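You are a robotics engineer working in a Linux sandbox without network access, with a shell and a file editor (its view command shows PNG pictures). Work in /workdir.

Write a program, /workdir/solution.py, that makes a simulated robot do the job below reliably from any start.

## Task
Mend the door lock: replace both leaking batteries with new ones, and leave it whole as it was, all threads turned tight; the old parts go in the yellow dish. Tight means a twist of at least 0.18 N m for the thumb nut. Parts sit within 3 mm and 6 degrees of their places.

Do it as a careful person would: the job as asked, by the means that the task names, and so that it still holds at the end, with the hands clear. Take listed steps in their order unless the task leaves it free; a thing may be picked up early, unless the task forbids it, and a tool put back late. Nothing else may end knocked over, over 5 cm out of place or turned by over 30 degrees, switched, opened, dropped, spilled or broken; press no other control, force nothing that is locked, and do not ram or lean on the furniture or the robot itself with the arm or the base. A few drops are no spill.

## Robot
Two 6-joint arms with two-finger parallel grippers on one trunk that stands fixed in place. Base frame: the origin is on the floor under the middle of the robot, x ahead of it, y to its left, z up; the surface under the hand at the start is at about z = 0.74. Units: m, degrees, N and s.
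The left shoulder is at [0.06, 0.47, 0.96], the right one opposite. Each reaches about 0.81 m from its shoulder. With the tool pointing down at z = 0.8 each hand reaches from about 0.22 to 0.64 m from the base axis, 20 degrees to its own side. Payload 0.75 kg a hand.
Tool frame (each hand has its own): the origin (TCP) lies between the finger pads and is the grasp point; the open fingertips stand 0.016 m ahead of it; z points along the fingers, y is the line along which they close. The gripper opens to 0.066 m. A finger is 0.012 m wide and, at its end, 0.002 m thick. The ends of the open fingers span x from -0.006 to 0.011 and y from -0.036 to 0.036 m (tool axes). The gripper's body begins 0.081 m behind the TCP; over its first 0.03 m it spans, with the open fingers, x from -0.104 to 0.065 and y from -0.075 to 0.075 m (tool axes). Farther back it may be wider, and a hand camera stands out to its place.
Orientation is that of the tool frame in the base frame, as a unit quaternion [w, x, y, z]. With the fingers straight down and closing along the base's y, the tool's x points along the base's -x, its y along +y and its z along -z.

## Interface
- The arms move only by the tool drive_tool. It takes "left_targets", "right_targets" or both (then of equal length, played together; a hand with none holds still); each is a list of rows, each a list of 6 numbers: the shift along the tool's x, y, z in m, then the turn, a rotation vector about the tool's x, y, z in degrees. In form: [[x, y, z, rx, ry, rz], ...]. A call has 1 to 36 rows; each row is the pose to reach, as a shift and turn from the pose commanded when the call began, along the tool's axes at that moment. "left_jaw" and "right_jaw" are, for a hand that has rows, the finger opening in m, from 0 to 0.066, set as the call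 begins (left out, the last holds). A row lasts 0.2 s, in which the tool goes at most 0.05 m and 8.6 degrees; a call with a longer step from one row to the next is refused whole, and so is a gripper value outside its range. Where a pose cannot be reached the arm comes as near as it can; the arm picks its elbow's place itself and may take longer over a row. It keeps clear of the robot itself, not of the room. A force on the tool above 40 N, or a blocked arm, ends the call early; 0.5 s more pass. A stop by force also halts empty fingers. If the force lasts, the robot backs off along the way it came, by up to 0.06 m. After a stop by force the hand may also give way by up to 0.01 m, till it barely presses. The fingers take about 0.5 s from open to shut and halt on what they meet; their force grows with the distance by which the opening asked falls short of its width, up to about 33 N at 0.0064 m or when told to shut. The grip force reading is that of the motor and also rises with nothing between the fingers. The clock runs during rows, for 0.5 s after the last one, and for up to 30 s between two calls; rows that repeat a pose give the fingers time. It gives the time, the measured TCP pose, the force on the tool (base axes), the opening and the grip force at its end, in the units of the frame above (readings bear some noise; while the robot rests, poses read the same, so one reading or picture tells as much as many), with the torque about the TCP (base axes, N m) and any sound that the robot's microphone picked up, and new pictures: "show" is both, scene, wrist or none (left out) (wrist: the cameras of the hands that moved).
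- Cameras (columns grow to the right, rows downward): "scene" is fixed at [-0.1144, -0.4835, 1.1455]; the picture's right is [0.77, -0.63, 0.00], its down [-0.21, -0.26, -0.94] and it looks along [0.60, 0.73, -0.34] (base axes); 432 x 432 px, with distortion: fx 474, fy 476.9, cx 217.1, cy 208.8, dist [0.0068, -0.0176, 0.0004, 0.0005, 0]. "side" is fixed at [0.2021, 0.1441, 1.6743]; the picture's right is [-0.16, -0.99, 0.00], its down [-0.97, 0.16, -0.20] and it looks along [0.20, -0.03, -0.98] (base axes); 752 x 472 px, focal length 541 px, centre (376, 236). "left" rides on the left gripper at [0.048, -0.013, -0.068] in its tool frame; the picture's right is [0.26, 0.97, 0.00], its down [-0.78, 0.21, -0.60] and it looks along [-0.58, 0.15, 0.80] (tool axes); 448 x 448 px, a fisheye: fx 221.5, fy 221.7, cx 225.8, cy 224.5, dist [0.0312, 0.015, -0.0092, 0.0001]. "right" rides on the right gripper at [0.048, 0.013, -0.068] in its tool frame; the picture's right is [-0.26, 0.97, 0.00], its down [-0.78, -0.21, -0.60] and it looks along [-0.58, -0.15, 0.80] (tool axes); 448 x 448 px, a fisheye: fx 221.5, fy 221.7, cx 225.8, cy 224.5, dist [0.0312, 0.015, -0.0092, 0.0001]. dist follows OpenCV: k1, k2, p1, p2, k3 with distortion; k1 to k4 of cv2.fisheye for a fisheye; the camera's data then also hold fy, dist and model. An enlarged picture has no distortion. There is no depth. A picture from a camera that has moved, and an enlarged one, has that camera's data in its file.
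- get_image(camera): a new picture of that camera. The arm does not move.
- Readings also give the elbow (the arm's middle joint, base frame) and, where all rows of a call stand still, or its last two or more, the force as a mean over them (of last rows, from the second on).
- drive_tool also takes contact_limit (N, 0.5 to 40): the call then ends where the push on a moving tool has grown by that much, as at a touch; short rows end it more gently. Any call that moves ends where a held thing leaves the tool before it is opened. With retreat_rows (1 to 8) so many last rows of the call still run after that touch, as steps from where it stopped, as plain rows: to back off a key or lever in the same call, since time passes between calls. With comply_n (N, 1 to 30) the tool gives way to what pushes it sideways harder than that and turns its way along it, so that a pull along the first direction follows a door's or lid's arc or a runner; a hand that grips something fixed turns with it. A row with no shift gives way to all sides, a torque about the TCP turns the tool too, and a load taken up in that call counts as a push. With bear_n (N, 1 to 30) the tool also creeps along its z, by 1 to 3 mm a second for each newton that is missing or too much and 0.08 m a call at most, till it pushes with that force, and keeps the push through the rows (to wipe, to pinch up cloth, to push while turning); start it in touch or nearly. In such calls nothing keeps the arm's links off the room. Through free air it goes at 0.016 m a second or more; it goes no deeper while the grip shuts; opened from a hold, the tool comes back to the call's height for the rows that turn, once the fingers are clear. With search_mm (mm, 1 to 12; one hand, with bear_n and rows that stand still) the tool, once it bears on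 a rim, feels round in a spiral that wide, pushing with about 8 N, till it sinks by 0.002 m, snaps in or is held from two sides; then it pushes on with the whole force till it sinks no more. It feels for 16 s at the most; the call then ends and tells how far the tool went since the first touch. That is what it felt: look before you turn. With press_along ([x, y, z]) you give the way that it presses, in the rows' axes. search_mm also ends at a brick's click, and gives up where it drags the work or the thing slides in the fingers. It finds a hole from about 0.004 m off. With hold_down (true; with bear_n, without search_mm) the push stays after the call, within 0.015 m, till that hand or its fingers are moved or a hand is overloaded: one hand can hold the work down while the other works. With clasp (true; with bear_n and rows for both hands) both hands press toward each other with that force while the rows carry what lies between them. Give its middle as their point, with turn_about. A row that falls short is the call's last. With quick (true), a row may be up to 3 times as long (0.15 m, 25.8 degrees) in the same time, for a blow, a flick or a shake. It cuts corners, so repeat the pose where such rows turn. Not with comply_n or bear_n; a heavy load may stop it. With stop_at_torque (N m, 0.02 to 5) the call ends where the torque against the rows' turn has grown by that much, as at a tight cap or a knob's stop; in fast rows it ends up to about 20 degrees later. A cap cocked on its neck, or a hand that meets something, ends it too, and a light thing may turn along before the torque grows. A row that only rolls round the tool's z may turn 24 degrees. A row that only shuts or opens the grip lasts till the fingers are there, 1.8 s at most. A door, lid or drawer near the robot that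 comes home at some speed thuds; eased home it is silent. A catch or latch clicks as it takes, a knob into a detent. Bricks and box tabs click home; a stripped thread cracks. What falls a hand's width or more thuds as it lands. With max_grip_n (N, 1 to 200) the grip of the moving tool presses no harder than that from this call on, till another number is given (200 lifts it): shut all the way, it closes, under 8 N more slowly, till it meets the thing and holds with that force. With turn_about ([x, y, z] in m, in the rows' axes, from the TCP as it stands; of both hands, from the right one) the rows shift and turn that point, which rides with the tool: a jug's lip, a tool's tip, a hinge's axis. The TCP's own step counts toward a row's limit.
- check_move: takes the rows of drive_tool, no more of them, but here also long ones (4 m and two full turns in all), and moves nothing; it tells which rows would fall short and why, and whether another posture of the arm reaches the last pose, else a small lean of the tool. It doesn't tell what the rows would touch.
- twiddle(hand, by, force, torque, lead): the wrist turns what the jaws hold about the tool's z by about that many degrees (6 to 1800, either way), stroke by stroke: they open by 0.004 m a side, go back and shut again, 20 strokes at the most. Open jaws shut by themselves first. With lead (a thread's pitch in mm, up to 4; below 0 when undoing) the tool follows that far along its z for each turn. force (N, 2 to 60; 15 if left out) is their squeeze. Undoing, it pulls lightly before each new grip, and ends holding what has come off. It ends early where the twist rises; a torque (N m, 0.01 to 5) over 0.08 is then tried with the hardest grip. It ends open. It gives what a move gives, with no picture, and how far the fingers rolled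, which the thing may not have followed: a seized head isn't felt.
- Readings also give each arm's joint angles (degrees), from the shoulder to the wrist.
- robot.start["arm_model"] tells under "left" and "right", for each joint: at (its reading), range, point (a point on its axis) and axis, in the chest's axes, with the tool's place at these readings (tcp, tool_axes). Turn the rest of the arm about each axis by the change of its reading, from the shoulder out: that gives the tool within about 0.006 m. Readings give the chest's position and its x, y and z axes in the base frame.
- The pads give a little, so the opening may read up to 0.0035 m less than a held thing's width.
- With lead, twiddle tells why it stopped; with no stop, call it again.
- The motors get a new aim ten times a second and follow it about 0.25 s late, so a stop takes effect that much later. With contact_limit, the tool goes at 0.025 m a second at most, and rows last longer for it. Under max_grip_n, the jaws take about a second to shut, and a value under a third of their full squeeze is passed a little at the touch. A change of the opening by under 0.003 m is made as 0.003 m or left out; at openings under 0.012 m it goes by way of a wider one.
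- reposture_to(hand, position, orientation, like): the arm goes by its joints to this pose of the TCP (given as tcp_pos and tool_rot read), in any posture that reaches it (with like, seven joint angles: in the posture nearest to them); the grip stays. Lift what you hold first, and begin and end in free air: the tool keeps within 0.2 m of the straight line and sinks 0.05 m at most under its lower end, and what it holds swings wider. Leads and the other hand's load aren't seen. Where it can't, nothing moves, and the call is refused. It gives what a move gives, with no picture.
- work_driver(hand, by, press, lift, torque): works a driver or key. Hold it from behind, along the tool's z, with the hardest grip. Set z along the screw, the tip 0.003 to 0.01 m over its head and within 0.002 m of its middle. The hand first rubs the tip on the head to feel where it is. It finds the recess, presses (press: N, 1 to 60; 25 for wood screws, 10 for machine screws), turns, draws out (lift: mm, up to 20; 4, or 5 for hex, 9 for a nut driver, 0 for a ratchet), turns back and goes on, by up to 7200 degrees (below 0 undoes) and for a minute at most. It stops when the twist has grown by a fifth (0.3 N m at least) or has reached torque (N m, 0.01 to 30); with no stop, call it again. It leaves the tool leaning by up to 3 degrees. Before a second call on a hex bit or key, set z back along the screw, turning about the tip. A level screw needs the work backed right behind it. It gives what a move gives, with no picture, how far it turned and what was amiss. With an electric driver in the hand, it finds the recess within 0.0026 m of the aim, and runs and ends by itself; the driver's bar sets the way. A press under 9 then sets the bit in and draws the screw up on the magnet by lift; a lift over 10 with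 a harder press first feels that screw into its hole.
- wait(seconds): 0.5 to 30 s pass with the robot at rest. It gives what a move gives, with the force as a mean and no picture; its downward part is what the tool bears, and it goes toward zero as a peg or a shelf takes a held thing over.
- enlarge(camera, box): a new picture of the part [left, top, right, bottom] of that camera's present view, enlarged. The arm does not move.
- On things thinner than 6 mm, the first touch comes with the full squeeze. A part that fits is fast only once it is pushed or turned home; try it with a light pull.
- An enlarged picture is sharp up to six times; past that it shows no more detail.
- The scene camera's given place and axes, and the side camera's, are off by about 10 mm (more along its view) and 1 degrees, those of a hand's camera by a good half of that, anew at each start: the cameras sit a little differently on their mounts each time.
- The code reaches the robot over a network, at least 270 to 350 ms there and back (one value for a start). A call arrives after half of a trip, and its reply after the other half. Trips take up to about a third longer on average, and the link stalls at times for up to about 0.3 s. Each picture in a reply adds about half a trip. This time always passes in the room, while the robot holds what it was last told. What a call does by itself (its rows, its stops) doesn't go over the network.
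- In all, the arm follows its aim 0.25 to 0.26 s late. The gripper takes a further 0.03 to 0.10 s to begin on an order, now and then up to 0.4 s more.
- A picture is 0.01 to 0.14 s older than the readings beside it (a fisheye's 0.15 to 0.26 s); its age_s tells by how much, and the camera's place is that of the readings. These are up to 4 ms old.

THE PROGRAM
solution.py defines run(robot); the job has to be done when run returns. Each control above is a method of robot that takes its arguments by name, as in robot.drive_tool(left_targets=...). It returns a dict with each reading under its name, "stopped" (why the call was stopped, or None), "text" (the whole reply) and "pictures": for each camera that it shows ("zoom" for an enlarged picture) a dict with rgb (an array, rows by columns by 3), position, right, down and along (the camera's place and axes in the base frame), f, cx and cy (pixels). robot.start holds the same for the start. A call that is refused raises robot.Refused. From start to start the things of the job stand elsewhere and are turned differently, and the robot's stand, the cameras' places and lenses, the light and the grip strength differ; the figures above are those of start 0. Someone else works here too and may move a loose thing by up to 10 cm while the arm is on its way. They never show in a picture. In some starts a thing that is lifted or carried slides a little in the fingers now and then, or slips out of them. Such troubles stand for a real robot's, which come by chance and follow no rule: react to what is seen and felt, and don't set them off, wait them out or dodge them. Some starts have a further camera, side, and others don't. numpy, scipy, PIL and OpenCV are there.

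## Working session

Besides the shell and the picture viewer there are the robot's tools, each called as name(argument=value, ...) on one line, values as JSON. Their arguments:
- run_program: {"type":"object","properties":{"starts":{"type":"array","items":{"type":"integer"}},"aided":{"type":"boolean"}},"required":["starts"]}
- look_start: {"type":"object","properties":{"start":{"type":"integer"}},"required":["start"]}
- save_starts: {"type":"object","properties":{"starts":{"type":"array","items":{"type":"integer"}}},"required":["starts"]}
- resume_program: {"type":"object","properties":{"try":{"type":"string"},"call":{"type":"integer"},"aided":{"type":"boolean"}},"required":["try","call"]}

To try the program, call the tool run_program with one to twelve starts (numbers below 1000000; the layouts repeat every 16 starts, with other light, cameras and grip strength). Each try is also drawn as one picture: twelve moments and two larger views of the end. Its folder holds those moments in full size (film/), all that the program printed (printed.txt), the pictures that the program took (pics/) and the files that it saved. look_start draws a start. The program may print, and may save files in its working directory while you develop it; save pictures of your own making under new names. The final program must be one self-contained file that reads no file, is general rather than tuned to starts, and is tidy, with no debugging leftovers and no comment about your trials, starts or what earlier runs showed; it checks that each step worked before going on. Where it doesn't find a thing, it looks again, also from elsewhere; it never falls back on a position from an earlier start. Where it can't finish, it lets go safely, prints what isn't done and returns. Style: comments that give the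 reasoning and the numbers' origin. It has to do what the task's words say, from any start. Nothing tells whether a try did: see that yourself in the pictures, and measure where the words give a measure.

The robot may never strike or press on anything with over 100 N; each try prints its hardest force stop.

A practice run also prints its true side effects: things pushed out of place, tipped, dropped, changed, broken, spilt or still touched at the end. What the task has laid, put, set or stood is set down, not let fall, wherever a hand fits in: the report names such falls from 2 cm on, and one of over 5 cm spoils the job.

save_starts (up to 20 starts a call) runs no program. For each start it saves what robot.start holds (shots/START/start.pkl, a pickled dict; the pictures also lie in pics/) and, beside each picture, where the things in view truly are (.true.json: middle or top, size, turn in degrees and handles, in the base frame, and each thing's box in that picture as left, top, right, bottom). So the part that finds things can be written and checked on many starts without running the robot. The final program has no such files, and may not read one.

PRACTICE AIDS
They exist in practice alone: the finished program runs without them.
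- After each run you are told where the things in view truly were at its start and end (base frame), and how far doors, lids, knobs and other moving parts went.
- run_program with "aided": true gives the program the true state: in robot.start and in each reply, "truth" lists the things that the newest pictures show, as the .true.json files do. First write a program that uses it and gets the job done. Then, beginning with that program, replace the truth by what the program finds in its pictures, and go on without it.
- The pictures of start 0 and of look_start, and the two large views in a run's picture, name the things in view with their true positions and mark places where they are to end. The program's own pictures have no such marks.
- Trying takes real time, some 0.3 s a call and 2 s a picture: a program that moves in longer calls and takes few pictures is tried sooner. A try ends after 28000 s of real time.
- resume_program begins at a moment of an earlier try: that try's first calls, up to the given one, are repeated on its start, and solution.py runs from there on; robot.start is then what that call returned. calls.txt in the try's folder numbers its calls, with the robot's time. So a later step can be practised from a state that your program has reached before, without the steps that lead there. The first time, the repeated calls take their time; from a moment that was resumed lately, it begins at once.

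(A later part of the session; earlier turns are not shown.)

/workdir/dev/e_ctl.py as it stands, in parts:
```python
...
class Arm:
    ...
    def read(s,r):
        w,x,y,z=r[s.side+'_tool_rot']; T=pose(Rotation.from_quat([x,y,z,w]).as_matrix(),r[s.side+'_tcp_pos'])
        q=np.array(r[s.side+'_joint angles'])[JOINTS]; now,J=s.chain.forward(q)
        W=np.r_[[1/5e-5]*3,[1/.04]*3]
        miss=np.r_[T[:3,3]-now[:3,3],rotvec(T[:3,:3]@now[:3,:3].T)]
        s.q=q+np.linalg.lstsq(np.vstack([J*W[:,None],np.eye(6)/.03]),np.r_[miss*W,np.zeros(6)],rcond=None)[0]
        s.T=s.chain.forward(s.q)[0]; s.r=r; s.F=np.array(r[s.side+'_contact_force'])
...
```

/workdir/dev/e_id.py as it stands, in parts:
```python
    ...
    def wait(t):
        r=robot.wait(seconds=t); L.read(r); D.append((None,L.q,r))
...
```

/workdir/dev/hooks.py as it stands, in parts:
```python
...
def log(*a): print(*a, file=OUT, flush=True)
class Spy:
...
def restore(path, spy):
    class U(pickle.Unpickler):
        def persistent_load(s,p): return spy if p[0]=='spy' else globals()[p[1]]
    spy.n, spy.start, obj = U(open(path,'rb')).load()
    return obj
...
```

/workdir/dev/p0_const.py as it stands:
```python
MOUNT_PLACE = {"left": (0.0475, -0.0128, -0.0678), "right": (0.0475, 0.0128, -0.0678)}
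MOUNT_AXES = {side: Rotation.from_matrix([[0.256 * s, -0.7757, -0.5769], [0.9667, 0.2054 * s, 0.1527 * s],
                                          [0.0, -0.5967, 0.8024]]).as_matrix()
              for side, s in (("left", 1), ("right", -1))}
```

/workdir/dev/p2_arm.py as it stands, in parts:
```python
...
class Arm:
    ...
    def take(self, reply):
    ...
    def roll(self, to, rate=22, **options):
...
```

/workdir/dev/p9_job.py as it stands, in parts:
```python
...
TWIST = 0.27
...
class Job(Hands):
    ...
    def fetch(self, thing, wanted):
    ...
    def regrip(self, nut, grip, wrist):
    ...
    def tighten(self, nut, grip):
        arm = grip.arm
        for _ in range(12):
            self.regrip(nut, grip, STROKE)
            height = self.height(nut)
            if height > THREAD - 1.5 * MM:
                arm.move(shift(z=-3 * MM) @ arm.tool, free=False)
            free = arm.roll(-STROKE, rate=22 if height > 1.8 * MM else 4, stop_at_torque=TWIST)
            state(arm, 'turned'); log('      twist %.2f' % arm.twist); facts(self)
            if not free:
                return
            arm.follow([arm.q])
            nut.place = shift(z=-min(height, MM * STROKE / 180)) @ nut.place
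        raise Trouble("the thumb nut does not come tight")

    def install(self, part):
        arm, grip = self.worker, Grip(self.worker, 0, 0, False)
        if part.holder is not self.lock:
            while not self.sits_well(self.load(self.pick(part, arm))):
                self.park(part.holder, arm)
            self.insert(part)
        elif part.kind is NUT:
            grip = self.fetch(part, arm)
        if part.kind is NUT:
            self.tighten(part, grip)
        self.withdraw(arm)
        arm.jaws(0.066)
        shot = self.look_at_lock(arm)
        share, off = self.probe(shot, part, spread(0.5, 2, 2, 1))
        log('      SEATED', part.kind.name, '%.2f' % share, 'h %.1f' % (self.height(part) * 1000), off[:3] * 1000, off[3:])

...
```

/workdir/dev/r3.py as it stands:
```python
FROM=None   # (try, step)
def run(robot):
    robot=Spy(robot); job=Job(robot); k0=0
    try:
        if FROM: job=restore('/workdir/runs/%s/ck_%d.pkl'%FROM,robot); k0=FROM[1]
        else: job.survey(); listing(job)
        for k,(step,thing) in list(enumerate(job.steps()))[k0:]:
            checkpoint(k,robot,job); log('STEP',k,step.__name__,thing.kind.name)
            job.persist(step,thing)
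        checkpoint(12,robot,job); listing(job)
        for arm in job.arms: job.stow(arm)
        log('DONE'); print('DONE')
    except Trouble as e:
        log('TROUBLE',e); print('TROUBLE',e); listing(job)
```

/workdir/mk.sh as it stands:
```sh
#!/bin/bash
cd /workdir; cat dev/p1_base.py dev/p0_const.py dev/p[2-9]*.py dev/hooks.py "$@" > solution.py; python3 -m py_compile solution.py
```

```bash
cd /workdir && grep -v "see #\|spot\|thing\|offsets" runs/020_start0/log.txt | cut -c1-190 | sed -n '/STEP 4/,$p' | sed 's/  */ /g' | head -190
```

```text
STEP 4 throw_out leaking cell
 grip leaking cell 1.71 (0, 0, False) left
 at grip #195 t 432 p [375.79 139.63 782.07] err [ 0.8 -0.08 -0.59] rot [-0.02 -0.19 -0.13] w 27.0 F [ 0.5 0. -2.3] q6 67
 shut #196 t 434 p [375.47 139.64 781.94] w 15.6 F [ 8.2 -8.3 0.2] q6 67
 lever #197 t 436 p [374.05 139.23 785.13] err [-1.41 -0.41 3.19] rot [ 2.5 -7.46 0.16] w 15.6 F [ 13.6 -14. -12.3] q6 77
 truth [('door l', [0.393, 0.183, 0.778], -71.0, 0), ('leakin', [0.374, 0.139, 0.776], -71.0, 8), ('leakin', [0.386, 0.103, 0.773], -71.0, 0)]
 #198 drive_tool: None ['heard: pop']
 lever #198 t 439 p [372.73 137.57 792.48] err [-2.73 -2.07 10.55] rot [ 6.46 -19.16 -0.07] w 15.6 F [ 9.6 -12.7 -6.6] q6 95
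 truth [('door l', [0.393, 0.183, 0.778], -71.0, 0), ('leakin', [0.374, 0.138, 0.783], -71.0, 20), ('leakin', [0.386, 0.103, 0.773], -71.0, 0)]
 lever #199 t 441 p [371.53 138.55 797.75] err [-3.94 -1.09 15.81] rot [ 6.68 -18.98 0.12] w 15.6 F [ 1.4 -1. -8.4] q6 94
 truth [('door l', [0.393, 0.183, 0.778], -71.0, 0), ('leakin', [0.374, 0.139, 0.788], -71.0, 20), ('leakin', [0.386, 0.103, 0.773], -71.0, 0)]
 lifted #201 t 444 p [375.63 140.17 799.34] err [ 0.16 0.53 17.4 ] rot [0.17 0.06 0.08] w 15.6 F [-5.5 5.6 -2.4] q6 67
 truth [('door l', [0.393, 0.183, 0.778], -71.0, 0)]
 lock moved 0.8704275767945944 [ 0.06 -0.25 -0.05] [-0.36 -0.13 0.02]
 set down leaking cell [275.57 -81.34 749.52] 20 0 0.27
 down #208 t 459 p [278.08 -78.18 768.09] err [-0.12 -0.23 1.81] rot [-0.25 -0.02 -0.28] w 15.6 F [ 2.2 -5.2 2.2] q6 89
CHECKPOINT 5 call 212
STEP 5 throw_out leaking cell
 grip leaking cell 1.61 (0, 0, False) left
 at grip #221 t 483 p [387.28 103.35 783.07] err [-0.38 -0.27 0.49] rot [-0.16 -0.02 -0.09] w 27.4 F [-5.2 4.8 -1. ] q6 68
 shut #222 t 485 p [387.89 103.53 783.2 ] w 15.6 F [-0.4 2.1 0.5] q6 68
 lever #223 t 487 p [386.29 102.66 785.75] err [-1.6 -0.87 2.55] rot [ 2.5 -7.47 0.17] w 15.6 F [ 13.9 -13.9 -10. ] q6 77
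 truth [('door l', [0.392, 0.183, 0.778], -71.0, 0), ('leakin', [0.386, 0.103, 0.775], -71.0, 7)]
 #224 drive_tool: None ['heard: pop']
 lever #224 t 489 p [383.79 100.9 793.28] err [-4.1 -2.63 10.08] rot [ 6.24 -18.83 0.08] w 15.6 F [ 10.3 -14.3 -6.4] q6 93
 truth [('door l', [0.392, 0.183, 0.778], -71.0, 0), ('leakin', [0.386, 0.102, 0.783], -71.0, 19)]
 lever #225 t 491 p [382.77 102.54 797.39] err [-5.11 -0.99 14.19] rot [ 6.79 -18.77 -0.26] w 15.6 F [-0.6 1.8 -8.5] q6 92
 truth [('door l', [0.392, 0.183, 0.778], -71.0, 0), ('leakin', [0.385, 0.103, 0.787], -71.0, 20)]
 lifted #227 t 494 p [387.97 102.31 800.28] err [ 0.08 -1.22 17.09] rot [-0.15 -0.02 -0.08] w 15.6 F [ 7.3 -8.1 -0.9] q6 68
 truth [('door l', [0.392, 0.183, 0.778], -71.0, 0)]
 lock moved 0.8438947138670497 [-0.04 -0.51 -0.3 ] [-0.29 -0.07 -0.02]
 set down leaking cell [ 280.74 -115.34 749.19] 20 10 1.14
 down #234 t 511 p [ 284.47 -112.25 772.21] err [ 0.92 -0.13 4.54] rot [-0.12 -0.1 -0.01] w 15.6 F [ 1.5 -3.6 -0.2] q6 91
CHECKPOINT 6 call 238
STEP 6 install fresh cell
 grip fresh cell 3.00 (180, 0, False) right
 grip fresh cell 3.00 (180, 0, False) right
 at grip #247 t 542 p [ 456.13 -155.21 763.72] err [ 0.05 0.79 -0.67] rot [-0.07 -0.06 -0.09] w 27.0 F [6.4 3.8 0.2] q6 1
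 shut #248 t 544 p [ 455.84 -154.9 763.51] w 15.6 F [6.4 4.2 1.8] q6 1
 sits 0.6 [-1.11 0.07 -1.2 ]
 set down fresh cell [340.77 0.69 746. ] -148 0 1.93
 down #254 t 559 p [344.39 3.26 762.98] err [-0.1 0.28 0.06] rot [ 0.26 -0.05 0.08] w 15.6 F [ 0.5 1.4 -0.4] q6 21
 grip fresh cell 0.22 (0, 0, False) left
 grip fresh cell 0.22 (0, 0, False) left
 at grip #266 t 588 p [337.81 1.95 763.21] err [ 0.04 1.94 -1.49] rot [0.44 0.07 0.11] w 27.4 F [-7.1 14.4 0.1] q6 -87
 shut #267 t 590 p [338. 1.65 763.51] w 15.6 F [-6.2 9.9 0.2] q6 -87
 sits 2.1 [-0.27 0.1 -1.05]
 over #274 t 603 p [374.51 138.86 833.64] err [ 0.61 -0.5 0.05] rot [-0.2 0.05 0.5 ] w 15.6 F [ 1.7 1.2 -1. ] q6 69
 over #277 t 606 p [374.01 138.8 803.29] err [-0.19 -0.84 -0.09] rot [-0.03 0.27 0.22] w 15.6 F [-2.9 2.7 -3.3] q6 69
 lined up #279 t 611 p [374.31 139.37 803.61] err [ 0.1 -0.27 0.23] rot [0.17 0.17 0.08] w 15.6 F [-2.7 3.7 -3.2] q6 69
 sits 2.6 [-0.05 0.14 -1.35]
 in #280 t 614 p [373.42 139.84 790.38] err [-0.92 0.13 9. ] rot [0.05 0.16 0.04] w 15.6 F [ 2.9 -4. 5.5] q6 69
 truth [('door l', [0.392, 0.183, 0.778], -71.0, 0), ('fresh ', [0.541, -0.064, 0.748], -31.0, 0), ('fresh ', [0.373, 0.139, 0.781], -71.0, 14)]
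 #281 drive_tool: None ['heard: snap']
 in #281 t 617 p [374.12 139.53 782.3 ] err [-0.22 -0.18 0.91] rot [-0.16 -0.03 -0.12] w 15.6 F [-4.6 2.9 18.4] q6 69
 truth [('door l', [0.392, 0.183, 0.778], -71.0, 0), ('fresh ', [0.541, -0.064, 0.748], -31.0, 0), ('fresh ', [0.374, 0.138, 0.773], -72.0, 13)]
 SEATED fresh cell 0.90 h 0.0 [ 0.35 -0.33 0.48] [-0.01 1.05 -0.66]
CHECKPOINT 7 call 286
STEP 7 install fresh cell
 grip fresh cell 4.57 (0, 15, False) right
 grip fresh cell 4.57 (0, 15, False) right
 at grip #293 t 646 p [537.41 -63.03 760.57] err [-0.07 0.67 -1.01] rot [-0.23 0.14 -0.2 ] w 27.4 F [-4.2 -3.4 -0.8] q6 -28
 shut #294 t 648 p [537.71 -62.71 760.55] w 15.6 F [17.6 14.6 1.1] q6 -28
 sits 16.1 [ 0.17 -0.16 -0.15]
 set down fresh cell [340.77 0.69 746. ] 59 0 2.08
 down #300 t 663 p [342.67 3.61 766.75] err [1.53 2.62 2.12] rot [ 0.56 -0.31 -0.01] w 15.6 F [4.5 7.8 1.7] q6 -6
 grip fresh cell 0.15 (180, 0, False) left
 grip fresh cell 0.15 (180, 0, False) left
 at grip #316 t 698 p [340.57 2.54 764.87] err [-0.35 -0.29 0.06] rot [-0.01 0.07 -0.06] w 27.0 F [-3. 4.1 1.4] q6 -61
 shut #317 t 700 p [340.67 2.54 764.87] w 15.6 F [-0.9 0.2 2.4] q6 -61
 sits 0.1 [-0.95 -0.1 1.22]
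 over #324 t 710 p [381.11 101.35 835.44] err [ 1.36 0.14 -0.31] rot [ 0.41 -0.8 -0.61] w 15.6 F [ 7.6 -9.9 -1.5] q6 -111
 over #331 t 720 p [380.11 101.08 806.1 ] err [ 0.31 -0.46 0.62] rot [ 0.2 -0.65 0.32] w 15.6 F [-2. 3.3 -2.6] q6 -111
 lined up #336 t 729 p [379.32 102. 806.33] err [-0.48 0.46 0.84] rot [0.2 0.44 0.23] w 15.6 F [-0.6 0.2 -0.5] q6 -112
 sits 0.4 [-1.14 -0.16 0.89]
 in #337 t 732 p [380.17 102.25 791.83] err [0.23 0.66 8.34] rot [0.08 0.19 0.04] w 15.6 F [ 3.5 -4.5 6.5] q6 -112
 truth [('door l', [0.392, 0.183, 0.778], -71.0, 0), ('fresh ', [0.386, 0.103, 0.78], -71.0, 8), ('fresh ', [0.373, 0.138, 0.773], -72.0, 12)]
 #338 drive_tool: None ['heard: snap']
 in #338 t 735 p [380.46 101.97 784.34] err [0.52 0.38 0.85] rot [-0.11 0.07 0.03] w 15.6 F [-5.8 7.1 17.3] q6 -112
 truth [('door l', [0.392, 0.183, 0.778], -71.0, 0), ('fresh ', [0.386, 0.102, 0.773], -71.0, 8), ('fresh ', [0.373, 0.138, 0.773], -72.0, 12)]
 SEATED fresh cell 0.91 h 0.0 [-0.26 -0.37 0.79] [-0.02 1.55 0.23]
CHECKPOINT 8 call 343
STEP 8 install strap
 grip strap 0.12 (0, 0, False) left
 grip strap 0.12 (0, 0, False) left
 at grip #351 t 759 p [245.25 294.61 764.78] err [ 1.96 -0.75 1.25] rot [ 0.13 -0.24 0.13] w 26.6 F [ 2.9 -1.2 -3.7] q6 -46
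 shut #352 t 761 p [245.66 294.28 764.84] w 14.8 F [ 5.4 -2. -0.1] q6 -46
 sits 0.7 [0.42 0.03 1.75]
 over #359 t 771 p [378.75 116.61 833.68] err [ 0.71 -0.54 -2.44] rot [0.07 0.24 0.06] w 14.8 F [-2.5 1.8 -1.5] q6 -21
 over #365 t 779 p [378.02 117.5 828.23] err [0.01 0.31 0.01] rot [0.03 0.32 0.03] w 14.8 F [-0.1 0.7 -0.6] q6 -22
 lined up #365 t 779 p [378.02 117.5 828.23] err [0.01 0.31 0.01] rot [0.03 0.32 0.03] w 14.8 F [-0.1 0.7 -0.6] q6 -22
 sits 0.8 [0.66 0.1 2.5 ]
 in #366 t 783 p [378.9 116.77 819.74] err [ 0.71 -0.47 17.51] rot [-0.21 0. -0.17] w 14.8 F [ 5.5 -6. 16.4] q6 -22
 truth [('door l', [0.392, 0.183, 0.778], -71.0, 0), ('fresh ', [0.386, 0.102, 0.773], -71.0, 9), ('fresh ', [0.373, 0.138, 0.773], -72.0, 12)]
 in #367 t 786 p [378.52 117.31 801.1 ] err [ 0.33 0.07 -1.12] rot [-0.36 -0.07 0.03] w 14.8 F [ 3.8 -4. 7.9] q6 -22
 truth [('door l', [0.392, 0.183, 0.778], -71.0, 0), ('fresh ', [0.386, 0.102, 0.773], -71.0, 9), ('fresh ', [0.373, 0.138, 0.773], -72.0, 12)]
 SEATED strap 0.96 h 0.0 [ 0.56 0.71 -1.68] [0.27 0.02 0.09]
CHECKPOINT 9 call 372
STEP 9 install cover
 grip cover 0.08 (0, 0, False) left
 grip cover 0.08 (0, 0, False) left
 at grip #383 t 815 p [253.86 147.08 776.69] err [ 0.25 -1. 0.78] rot [-0.13 -0.06 0.21] w 65.7 F [ 3. -8.1 -1. ] q6 -30
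 shut #384 t 817 p [253.75 147.26 776.68] w 57.0 F [ 1.1 -2.4 0.4] q6 -30
 sits 0.5 [1.04 0.11 1.86]
 over #392 t 829 p [377.36 117.16 850.86] err [-0.13 0.12 1.43] rot [ 0.24 0.22 -0.13] w 57.0 F [ 3.9 -4.1 0. ] q6 -21
 over #394 t 832 p [377.22 117.23 811.1 ] err [-0.49 0.21 0.72] rot [-0.14 0.06 -0.16] w 57.0 F [-1.2 -0.9 -0.5] q6 -21
 lined up #397 t 837 p [378. 116.8 810.87] err [ 0.29 -0.23 0.49] rot [-0.37 -0.23 -0.15] w 57.0 F [ 5.6 -6.6 -1. ] q6 -21
 sits 0.8 [ 1. -0. 1.87]
 in #398 t 840 p [378.84 116.43 798.3 ] err [ 1.04 -0.63 3.92] rot [-0.3 -0.23 0.11] w 57.0 F [ 1.4 -1.2 4.4] q6 -21
 truth [('door l', [0.392, 0.183, 0.778], -71.0, 0), ('fresh ', [0.386, 0.102, 0.773], -71.0, 9), ('fresh ', [0.373, 0.138, 0.773], -72.0, 12)]
 in #399 t 842 p [377.55 117.91 793.06] err [-0.25 0.84 -1.31] rot [-0.12 -0.08 -0.03] w 57.0 F [-0.3 1.1 7.5] q6 -21
 truth [('door l', [0.392, 0.183, 0.778], -71.0, 0), ('fresh ', [0.386, 0.102, 0.773], -71.0, 9), ('fresh ', [0.373, 0.138, 0.773], -72.0, 12)]
 SEATED cover 0.75 h 0.0 [-0.53 -0.39 -0.97] [-0.36 0.31 0.17]
CHECKPOINT 10 call 404
STEP 10 install thumb nut
 grip thumb nut 0.00 (210, 0, False) left
 grip thumb nut 0.00 (210, 0, False) left
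 at grip #411 t 863 p [440.59 163.21 764.26] err [ 0.52 -0.01 0.17] rot [ 0.08 0.12 -0.02] w 36.1 F [-5.1 5. -1.6] q6 -0
 shut #412 t 865 p [440.88 162.93 764.57] w 25.1 F [-2.9 2.9 -0.3] q6 -0
 over #419 t 876 p [392.89 72.9 836.33] err [0.11 0.32 0.3 ] rot [ 0.29 -0.93 -0.1 ] w 25.1 F [-11.2 13.7 -3. ] q6 59
 over #423 t 880 p [393.16 72.32 827.23] err [ 0.45 0. -0.98] rot [ 0.12 -0.27 0.36] w 25.1 F [-5.3 4.1 -2.4] q6 59
 lined up #427 t 888 p [392.97 72.37 827.86] err [ 0.26 0.05 -0.35] rot [-0.07 -0.08 -0.07] w 25.1 F [ 2.6 -3.3 -0.7] q6 58
 in #428 t 890 p [393.4 72.09 821.45] err [ 0.65 -0.24 0.94] rot [-0.01 -0.12 -0.05] w 25.1 F [ 6.1 -6. 7.1] q6 58
 truth [('door l', [0.392, 0.183, 0.778], -71.0, 0), ('fresh ', [0.386, 0.102, 0.773], -71.0, 9), ('fresh ', [0.373, 0.138, 0.773], -72.0, 12)]
 in #429 t 892 p [393.3 72.38 821.04] err [0.55 0.05 0.53] rot [ 0.03 -0.09 -0.04] w 25.1 F [0.4 0.9 9.9] q6 58
 truth [('door l', [0.392, 0.183, 0.778], -71.0, 0), ('fresh ', [0.386, 0.102, 0.773], -71.0, 9), ('fresh ', [0.373, 0.138, 0.773], -72.0, 12)]
first turn #430 t 897 p [393.17 73.45 817.31] err [ 0.42 1.12 -3.2 ] rot [ 6.03 0.72 142.06] w 25.1 F [ 2. -1.7 8.9] q6 -159
 nut height 5.14
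 back #437 t 910 p [392.71 72.74 818.81] err [-0.14 -0.08 0.19] rot [ 0.67 0.04 -178.35] w 35.7 F [-3.5 5. -2.1] q6 161
 shut #438 t 912 p [392.78 72.63 818.91] w 24.3 F [ 4. -5.6 -0.7] q6 161
 turned #440 t 917 p [393.1 73.01 817.81] w 24.3 F [-4.6 7. 3.7] q6 -159
 twist 0.00
 truth [('door l', [0.393, 0.183, 0.778], -71.0, 0)]
 nut height 4.29
 back #445 t 927 p [392.74 73.38 817.88] err [0.26 0.11 0.16] rot [ -0.98 0.06 179.57] w 36.5 F [ 3.9 -3.9 -1.7] q6 159
 shut #446 t 929 p [392.63 73.3 817.91] w 24.7 F [ 4.2 -3.9 0. ] q6 159
 turned #448 t 934 p [392.89 73.13 816.65] w 24.7 F [ 7.3 -7.4 10.7] q6 -159
 twist -0.10
 truth [('door l', [0.393, 0.183, 0.778], -71.0, 0)]
 nut height 3.41
 back #452 t 942 p [393.08 72.8 817.19] err [ 0.42 -0.3 0.39] rot [ -1.32 0.86 179.83] w 35.7 F [ 0.2 -0.3 -3.7] q6 159
 shut #453 t 944 p [392.78 72.82 817.48] w 24.7 F [-3. 3.3 1. ] q6 160
 turned #454 t 948 p [391.33 72.51 817. ] w 24.7 F [ 0.7 -1.8 0.3] q6 -159
 twist -0.01
 truth [('door l', [0.392, 0.182, 0.778], -71.0, 0)]
 nut height 2.77
 back #460 t 959 p [391.63 72.8 817.32] err [ 0.72 -0.1 1.17] rot [ -1.82 0.09 179.97] w 35.7 F [ 4.2 -3.1 -1.7] q6 160
 shut #461 t 961 p [390.72 72.58 817.31] w 24.3 F [-1.9 3.1 -0.8] q6 160
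 turned #462 t 965 p [390.41 72.6 816.77] w 24.3 F [ 2. -2.3 0.2] q6 -159
 twist -0.12
 truth [('door l', [0.391, 0.182, 0.778], -72.0, 0)]
 nut height 2.03
 back #467 t 975 p [389.66 72.32 814.28] err [-0.73 -0.3 -1.1 ] rot [ 0.85 -0.06 -179.8 ] w 36.1 F [ 0.2 -0.2 -1.4] q6 160
 shut #468 t 977 p [390. 72.51 814.38] w 24.7 F [-1.4 2.9 0. ] q6 160
 turned #469 t 981 p [389.49 72.53 813.9 ] w 24.7 F [-3.6 5.3 0.3] q6 -159
 twist -0.07
 truth [('door l', [0.391, 0.182, 0.778], -72.0, 0)]
 nut height 1.30
 back #473 t 988 p [389.77 72.91 814.97] err [0.64 0.41 0.32] rot [ 0.76 0.33 -179.68] w 35.7 F [ 0.4 -1.1 -0.8] q6 159
 shut #474 t 991 p [389.44 72.13 814.85] w 24.7 F [ 6. -8.9 1.6] q6 160
 turned #477 t 1010 p [389.3 72.4 814.27] w 24.3 F [ 0.5 -0.6 0. ] q6 -159
 twist -0.04
 truth [('door l', [0.391, 0.182, 0.778], -72.0, 0)]
 nut height 0.49
 back #484 t 1023 p [388.45 72.96 815.2 ] err [-0.64 0.16 1.39] rot [ 0.27 0.49 -179.76] w 36.5 F [-1.3 2.3 -1.2] q6 159
 shut #485 t 1025 p [388.97 72.92 815.31] w 24.3 F [ 4.6 -5.9 0.1] q6 159
 #486 drive_tool: stopped in row 27 (left hand): the torque grew by the amount asked; the commanded pose is now the measured one []
 turned #486 t 1032 p [388.99 72.37 815.29] w 24.3 F [ 0.7 -1.3 0. ] q6 56
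 twist 0.18
 truth [('door l', [0.39, 0.182, 0.778], -72.0, 0)]
 SEATED thumb nut 0.96 h 0.5 [ 0.09 -0.45 0.88] [1.54 0.37 0. ]
CHECKPOINT 11 call 490
STEP 11 install thumb nut
 grip thumb nut 0.00 (210, 0, False) left
 grip thumb nut 0.00 (210, 0, False) left
 at grip #499 t 1057 p [429.72 210.23 764.2 ] err [ 0.53 0.49 -0.22] rot [ 0.13 0.1 -0.07] w 36.1 F [ 1.2 -0.5 -1.8] q6 -1
 shut #500 t 1058 p [430.1 209.81 764.29] w 24.7 F [-3.4 2.1 -0.2] q6 -1
 over #507 t 1069 p [359.69 167.43 835.59] err [ 0.89 -0.15 0.67] rot [ 0.38 -1.06 0.11] w 24.7 F [ 2.9 -3.4 -0.6] q6 59
 over #510 t 1072 p [358.5 167.69 825.71] err [-0.04 0.03 -1.3 ] rot [0.11 0.12 0.18] w 24.7 F [ 0.3 -0.4 -1.9] q6 58
 lined up #512 t 1076 p [358.81 167.37 826.99] err [ 0.27 -0.29 -0.02] rot [-0.07 -0.02 0.26] w 24.7 F [ 0.1 0.8 -2.6] q6 58
 in #513 t 1078 p [358.84 167.96 820.99] err [0.25 0.28 1.67] rot [-0.22 -0.21 0.01] w 24.7 F [-2.7 2. 8. ] q6 58
 truth [('door l', [0.39, 0.182, 0.778], -72.0, 0), ('fresh ', [0.382, 0.101, 0.773], -72.0, 9), ('fresh ', [0.37, 0.137, 0.773], -73.0, 11)]
 in #514 t 1080 p [359.01 167.72 818.69] err [ 0.42 0.04 -0.62] rot [-0.17 -0.17 -0.06] w 24.7 F [-11. 10.5 7.8] q6 58
 truth [('door l', [0.39, 0.182, 0.778], -72.0, 0), ('fresh ', [0.382, 0.101, 0.773], -72.0, 10), ('fresh ', [0.37, 0.138, 0.773], -73.0, 11)]
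first turn #515 t 1085 p [357.82 167.31 817.61] err [-0.77 -0.37 -1.71] rot [ 5.58 0.75 143.14] w 24.3 F [-9.3 7.4 7.7] q6 -159
 nut height 5.36
 back #521 t 1096 p [358.22 167.64 817.8 ] err [-0.03 0.58 -0.9 ] rot [ 1.02 0.96 -172.14] w 36.5 F [-2.7 3.1 -2.8] q6 163
 shut #522 t 1098 p [357.78 167.05 817.68] w 24.7 F [ 5. -5.5 1.7] q6 163
 turned #524 t 1104 p [358.1 167.3 816.52] w 24.7 F [-1.9 0.7 9.3] q6 -158
 twist -0.01
```

View /workdir/runs/020_start0/film.png

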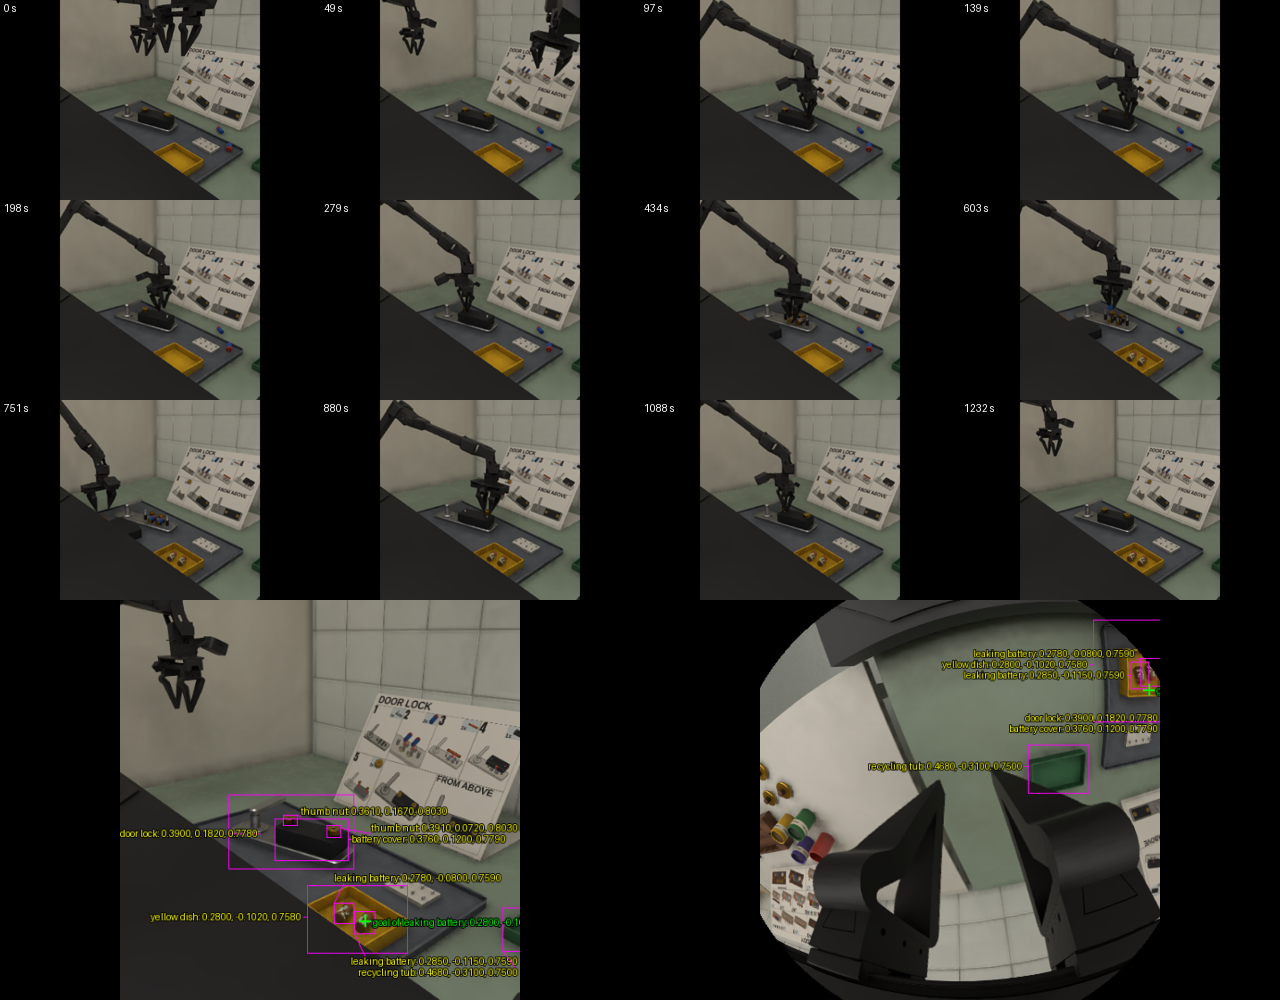

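```bash
cd /workdir && cat > dev/r4.py <<'E'
def run(robot):
    robot=Spy(robot); job=restore('/workdir/runs/020_start0/ck_11.pkl',robot)
    nut=job.nuts[0]; arm=job.worker
    grip=job.fetch(nut,arm); job.regrip(nut,grip,30)
    def tw(tag):
        v=[arm.twist]
        for _ in range(2): arm.take(robot.wait(seconds=0.5)); v.append(arm.twist)
        t=[(t['name'][:5],t['yaw']) for t in robot.truth if t['name'] in('door lock','thumb nut') and 'centre' in t]
        log(tag,'aim %.1f q %.1f'%(arm.aim[5],arm.q[5]),np.array(v),t)
    tw('start'); log(arm.reply['text'])
    for k in range(14): arm.roll(arm.aim[5]+3,rate=1.5); tw('undo')
    for k in range(30): arm.roll(arm.aim[5]-3,rate=1.5); tw('do')
    job.regrip(nut,grip,30); tw('start')
    for k in range(14): arm.roll(arm.aim[5]+3,rate=1.5); tw('undo')
E
./mk.sh dev/r4.py
```

```text
(no output)
```

resume_program(try="020_start0", call=490, aided=true)

```text
start 0: the program ran to its end; ended at 1308 s after 196 calls; force stops 0; side effects: lock nut is still touched; picture: runs/021_start0/film.png
truly, at the start (base frame, m): door lock middle [0.392, 0.184, 0.778], turned -71.0 degrees; battery cover middle [0.379, 0.121, 0.779], turned -71.0 degrees; fresh battery middle [0.541, -0.064, 0.748], turned -31.0 degrees; fresh battery middle [0.456, -0.158, 0.755], turned 121.0 degrees; thumb nut middle [0.363, 0.169, 0.803], turned -71.0 degrees; thumb nut middle [0.395, 0.074, 0.803], turned -71.0 degrees; yellow dish top [0.279, -0.101, 0.75], turned -90.0 degrees; yellow dish middle [0.279, -0.101, 0.758], turned -90.0 degrees; repair tray middle [0.34, 0.093, 0.747], turned -90.0 degrees; cell rest middle [0.414, -0.097, 0.753], turned -90.0 degrees; leaflet middle [0.7, 0.099, 0.873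], turned -90.0 degrees; recycling tub middle [0.468, -0.31, 0.75], turned -90.0 degrees
truly, at the end (base frame, m): door lock middle [0.392, 0.18, 0.778], turned -72.0 degrees; battery cover middle [0.377, 0.118, 0.779], turned -72.0 degrees; fresh battery middle [0.383, 0.099, 0.773], turned -72.0 degrees; fresh battery middle [0.372, 0.136, 0.773], turned -73.0 degrees; thumb nut middle [0.432, 0.209, 0.753], turned 0.0 degrees; thumb nut middle [0.393, 0.07, 0.803], turned -29.0 degrees; leaking battery middle [0.278, -0.081, 0.759], turned -71.0 degrees; leaking battery middle [0.286, -0.116, 0.759], turned -71.0 degrees; yellow dish top [0.28, -0.103, 0.75], turned -90.0 degrees; repair tray middle [0.342, 0.092, 0.747], turned -90.0 degrees; cell rest middle [0.415, -0.099, 0.753], turned -90.0 degrees; yellow dish middle [0.28, -0.103, 0.758], turned -90.0 degrees; leaflet middle [0.7, 0.099, 0.873], turned -90.0 degrees; recycling tub middle [0.468, -0.31, 0.75], turned -90.0 degrees
```

```bash
cd /workdir && grep -v "see #" runs/021_start0/log.txt | cut -c1-170
```

```text
   grip thumb nut 0.60 (0, 0, False) left
   at grip #495 t 1050 p [389.06  71.67 814.35] err [ 0.19 -0.72  0.5 ] rot [ 0.09  0.13 -0.1 ] w 36.1 F [ 4.4 -5.6 -0.3] q6 -20
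      nut height 0.52
      back #499 t 1056 p [389.    72.78 814.77] err [0.51 0.14 0.95] rot [ 0.17  0.02 51.32] w 36.1 F [-3.4  5.  -2.3] q6 30
      shut #500 t 1058 p [388.88  72.27 814.84]  w 24.3 F [ 4.7 -5.   0.1] q6 30
start aim 29.3 q 30.3 [ 0.    0.01 -0.  ] [('door ', -72.0), ('thumb', 0.0), ('thumb', -35.0)]
time_s: 1060.6
left_tcp_pos: [0.3899, 0.0696, 0.816]
left_tool_rot: [-0.004, 0.157, 0.987, -0.024]
left_contact_force: [3.4, -5.2, -0.2]
left_mean force: [3.87, -4.62, -0.13]
left_moment: [0.31, 0.17, -0.01]
left_gripper_width: 0.0243
left_grip_force: 32.9
left_joint angles: [49.6, 41.5, 0.0, 74.2, 2.7, 63.0, 30.3]
left_elbow: [0.2181, 0.2851, 1.145]
right_tcp_pos: [0.302, -0.4731, 1.0025]
right_tool_rot: [0.006, -0.056, 0.998, 0.0]
right_contact_force: [0.0, -0.3, -0.2]
right_mean force: [-0.24, -0.07, -0.02]
right_moment: [0.01, 0.04, -0.01]
right_gripper_width: 0.0274
right_grip_force: 0.0
right_joint angles: [-0.7, -21.5, 0.0, 122.8, -0.1, 78.1, -7.1]
right_elbow: [0.006, -0.469, 1.261]
chest position: [0.0001, 0.0001, 0.96]
chest axes: [[1.0, 0.0, 0.0], [0.0, 1.0, 0.0], [0.0, 0.0, 1.0]]
undo aim 32.3 q 32.1 [0.36 0.3  0.27] [('door ', -72.0), ('thumb', 0.0), ('thumb', -35.0)]
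undo aim 35.3 q 35.1 [0.25 0.19 0.25] [('door ', -72.0), ('thumb', 0.0), ('thumb', -32.0)]
undo aim 38.3 q 38.0 [0.25 0.24 0.17] [('door ', -72.0), ('thumb', 0.0), ('thumb', -29.0)]
undo aim 41.3 q 41.3 [0.2  0.18 0.15] [('door ', -72.0), ('thumb', 0.0), ('thumb', -26.0)]
undo aim 44.3 q 44.3 [0.2  0.14 0.15] [('door ', -72.0), ('thumb', 0.0), ('thumb', -23.0)]
undo aim 47.3 q 47.6 [0.11 0.1  0.12] [('door ', -72.0), ('thumb', 0.0), ('thumb', -20.0)]
undo aim 50.3 q 50.4 [0.12 0.12 0.15] [('door ', -72.0), ('thumb', 0.0), ('thumb', -17.0)]
undo aim 53.3 q 53.2 [0.11 0.1  0.13] [('door ', -72.0), ('thumb', 0.0), ('thumb', -14.0)]
undo aim 56.3 q 56.4 [0.08 0.05 0.09] [('door ', -72.0), ('thumb', 0.0), ('thumb', -11.0)]
undo aim 59.3 q 59.6 [0.07 0.09 0.05] [('door ', -72.0), ('thumb', 0.0), ('thumb', -8.0)]
undo aim 62.3 q 62.3 [0.11 0.08 0.04] [('door ', -72.0), ('thumb', 0.0), ('thumb', -5.0)]
undo aim 65.3 q 65.3 [0.07 0.08 0.11] [('door ', -72.0), ('thumb', 0.0), ('thumb', -2.0)]
undo aim 68.3 q 68.6 [0.09 0.06 0.08] [('door ', -72.0), ('thumb', 0.0), ('thumb', 1.0)]
undo aim 71.3 q 71.5 [0.04 0.06 0.05] [('door ', -72.0), ('thumb', 0.0), ('thumb', 4.0)]
do aim 68.3 q 69.2 [-0.01 -0.03 -0.03] [('door ', -72.0), ('thumb', 0.0), ('thumb', 2.0)]
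do aim 65.3 q 66.8 [-0.13 -0.14 -0.13] [('door ', -72.0), ('thumb', 0.0), ('thumb', 0.0)]
do aim 62.3 q 63.4 [-0.01 -0.04 -0.02] [('door ', -72.0), ('thumb', 0.0), ('thumb', -4.0)]
do aim 59.3 q 60.0 [-0.01 -0.01 -0.01] [('door ', -72.0), ('thumb', 0.0), ('thumb', -7.0)]
do aim 56.3 q 57.8 [-0.11 -0.08 -0.09] [('door ', -72.0), ('thumb', 0.0), ('thumb', -9.0)]
do aim 53.3 q 54.3 [-0.06  0.02 -0.03] [('door ', -72.0), ('thumb', 0.0), ('thumb', -13.0)]
do aim 50.3 q 51.1 [-0.07 -0.   -0.04] [('door ', -72.0), ('thumb', 0.0), ('thumb', -16.0)]
do aim 47.3 q 48.6 [-0.16 -0.13 -0.14] [('door ', -72.0), ('thumb', 0.0), ('thumb', -18.0)]
do aim 44.3 q 45.6 [-0.16 -0.17 -0.2 ] [('door ', -72.0), ('thumb', 0.0), ('thumb', -21.0)]
do aim 41.3 q 42.6 [-0.13 -0.13 -0.11] [('door ', -72.0), ('thumb', 0.0), ('thumb', -24.0)]
do aim 38.3 q 40.1 [-0.3  -0.24 -0.24] [('door ', -72.0), ('thumb', 0.0), ('thumb', -26.0)]
do aim 35.3 q 36.8 [-0.32 -0.21 -0.16] [('door ', -72.0), ('thumb', 0.0), ('thumb', -29.0)]
do aim 32.3 q 34.3 [-0.37 -0.36 -0.29] [('door ', -72.0), ('thumb', 0.0), ('thumb', -32.0)]
do aim 29.3 q 31.1 [-0.4  -0.34 -0.3 ] [('door ', -72.0), ('thumb', 0.0), ('thumb', -34.0)]
do aim 26.3 q 28.4 [-0.43 -0.37 -0.37] [('door ', -72.0), ('thumb', 0.0), ('thumb', -36.0)]
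do aim 23.3 q 25.6 [-0.41 -0.41 -0.36] [('door ', -72.0), ('thumb', 0.0), ('thumb', -38.0)]
do aim 20.3 q 22.7 [-0.52 -0.43 -0.41] [('door ', -72.0), ('thumb', 0.0), ('thumb', -40.0)]
do aim 17.3 q 19.7 [-0.53 -0.47 -0.45] [('door ', -72.0), ('thumb', 0.0), ('thumb', -42.0)]
do aim 14.3 q 16.7 [-0.53 -0.47 -0.38] [('door ', -72.0), ('thumb', 0.0), ('thumb', -43.0)]
do aim 11.3 q 13.8 [-0.54 -0.45 -0.43] [('door ', -72.0), ('thumb', 0.0), ('thumb', -44.0)]
do aim 8.3 q 10.8 [-0.51 -0.43 -0.41] [('door ', -72.0), ('thumb', 0.0), ('thumb', -44.0)]
do aim 5.3 q 7.7 [-0.51 -0.43 -0.33] [('door ', -72.0), ('thumb', 0.0), ('thumb', -45.0)]
do aim 2.3 q 4.2 [-0.34 -0.25 -0.19] [('door ', -72.0), ('thumb', 0.0), ('thumb', -45.0)]
do aim -0.7 q 0.8 [-0.32 -0.23 -0.2 ] [('door ', -72.0), ('thumb', 0.0), ('thumb', -45.0)]
do aim -3.7 q -2.0 [-0.29 -0.29 -0.21] [('door ', -72.0), ('thumb', 0.0), ('thumb', -45.0)]
do aim -6.7 q -4.9 [-0.34 -0.34 -0.31] [('door ', -72.0), ('thumb', 0.0), ('thumb', -46.0)]
do aim -9.7 q -7.5 [-0.43 -0.37 -0.4 ] [('door ', -72.0), ('thumb', 0.0), ('thumb', -46.0)]
do aim -12.7 q -11.2 [-0.48 -0.15 -0.17] [('door ', -72.0), ('thumb', 0.0), ('thumb', -46.0)]
do aim -15.7 q -14.4 [-0.16 -0.18 -0.22] [('door ', -72.0), ('thumb', 0.0), ('thumb', -46.0)]
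do aim -18.7 q -17.1 [-0.32 -0.26 -0.23] [('door ', -72.0), ('thumb', 0.0), ('thumb', -46.0)]
      nut height 0.63
      back #641 t 1248 p [389.26  70.69 814.02] err [-0.18 -0.53  0.12] rot [-0.39  0.1  51.63] w 35.7 F [-0.7  1.5 -2.8] q6 31
      shut #642 t 1249 p [388.89  70.99 814.13]  w 24.7 F [-6.8  7.4 -0.3] q6 30
start aim 29.8 q 30.5 [0.02 0.03 0.03] [('door ', -72.0), ('thumb', 0.0), ('thumb', -46.0)]
undo aim 32.8 q 32.4 [0.32 0.26 0.26] [('door ', -72.0), ('thumb', 0.0), ('thumb', -46.0)]
undo aim 35.8 q 35.5 [0.37 0.27 0.23] [('door ', -72.0), ('thumb', 0.0), ('thumb', -46.0)]
undo aim 38.8 q 38.7 [0.24 0.16 0.15] [('door ', -72.0), ('thumb', 0.0), ('thumb', -45.0)]
undo aim 41.8 q 41.5 [0.29 0.22 0.21] [('door ', -72.0), ('thumb', 0.0), ('thumb', -45.0)]
undo aim 44.8 q 45.1 [0.21 0.12 0.13] [('door ', -72.0), ('thumb', 0.0), ('thumb', -45.0)]
undo aim 47.8 q 48.0 [0.12 0.16 0.12] [('door ', -72.0), ('thumb', 0.0), ('thumb', -45.0)]
undo aim 50.8 q 50.8 [0.26 0.22 0.22] [('door ', -72.0), ('thumb', 0.0), ('thumb', -45.0)]
undo aim 53.8 q 53.5 [0.31 0.32 0.27] [('door ', -72.0), ('thumb', 0.0), ('thumb', -44.0)]
undo aim 56.8 q 56.3 [0.43 0.34 0.3 ] [('door ', -72.0), ('thumb', 0.0), ('thumb', -44.0)]
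undo aim 59.8 q 59.2 [0.47 0.36 0.32] [('door ', -72.0), ('thumb', 0.0), ('thumb', -41.0)]
undo aim 62.8 q 62.3 [0.4  0.33 0.3 ] [('door ', -72.0), ('thumb', 0.0), ('thumb', -39.0)]
undo aim 65.8 q 65.7 [0.35 0.28 0.25] [('door ', -72.0), ('thumb', 0.0), ('thumb', -35.0)]
undo aim 68.8 q 68.9 [0.34 0.23 0.24] [('door ', -72.0), ('thumb', 0.0), ('thumb', -32.0)]
undo aim 71.8 q 71.9 [0.25 0.22 0.21] [('door ', -72.0), ('thumb', 0.0), ('thumb', -29.0)]
```

```bash
cd /workdir && python3 - <<'E'
p='/workdir/dev/p9_job.py'; s=open(p).read()
s=s.replace('''            if not free:
                return
''','''            if not free and self.holds_twist(arm):
                return
''')
s=s.replace('''    def install(self''','''    def holds_twist(self, arm):
        for _ in range(10):
            arm.roll(arm.aim[5] - 2, rate=1)
            twist = arm.settled_twist()
            log('      settled twist %.2f' % twist)
            if twist > TWIST:
                return True
        return False

    def install(self''')
open(p,'w').write(s)
p='/workdir/dev/p2_arm.py'; s=open(p).read()
s+='''
    def settled_twist(self):
        twists = []
        for _ in range(3):
            self.take(self.robot.wait(seconds=0.5))
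            twists.append(self.twist)
        return np.mean(twists)
'''
open(p,'w').write(s)
E
sed -i 's/arm.roll(arm.aim\[5\] + 6, rate=3); log(.      twist %.2f. % arm.twist)/arm.roll(arm.aim[5] + 6, rate=3); log("      twist %.2f" % arm.twist)/' dev/p9_job.py
grep -n "twist" runs/020_start0/log.txt | head; ./mk.sh dev/r3.py
```

```text
68:      twist 0.32
69:      twist 0.27
70:      twist 0.17
71:      twist 0.15
122:      twist 0.23
123:      twist 0.22
124:      twist 0.19
125:      twist 0.01
418:      twist 0.00
426:      twist -0.10
```

```bash
cd /workdir && sed -i 's/twist = arm.settled_twist()/twist = -arm.settled_twist()/' dev/p9_job.py && ./mk.sh dev/r3.py
```

```text
(no output)
```

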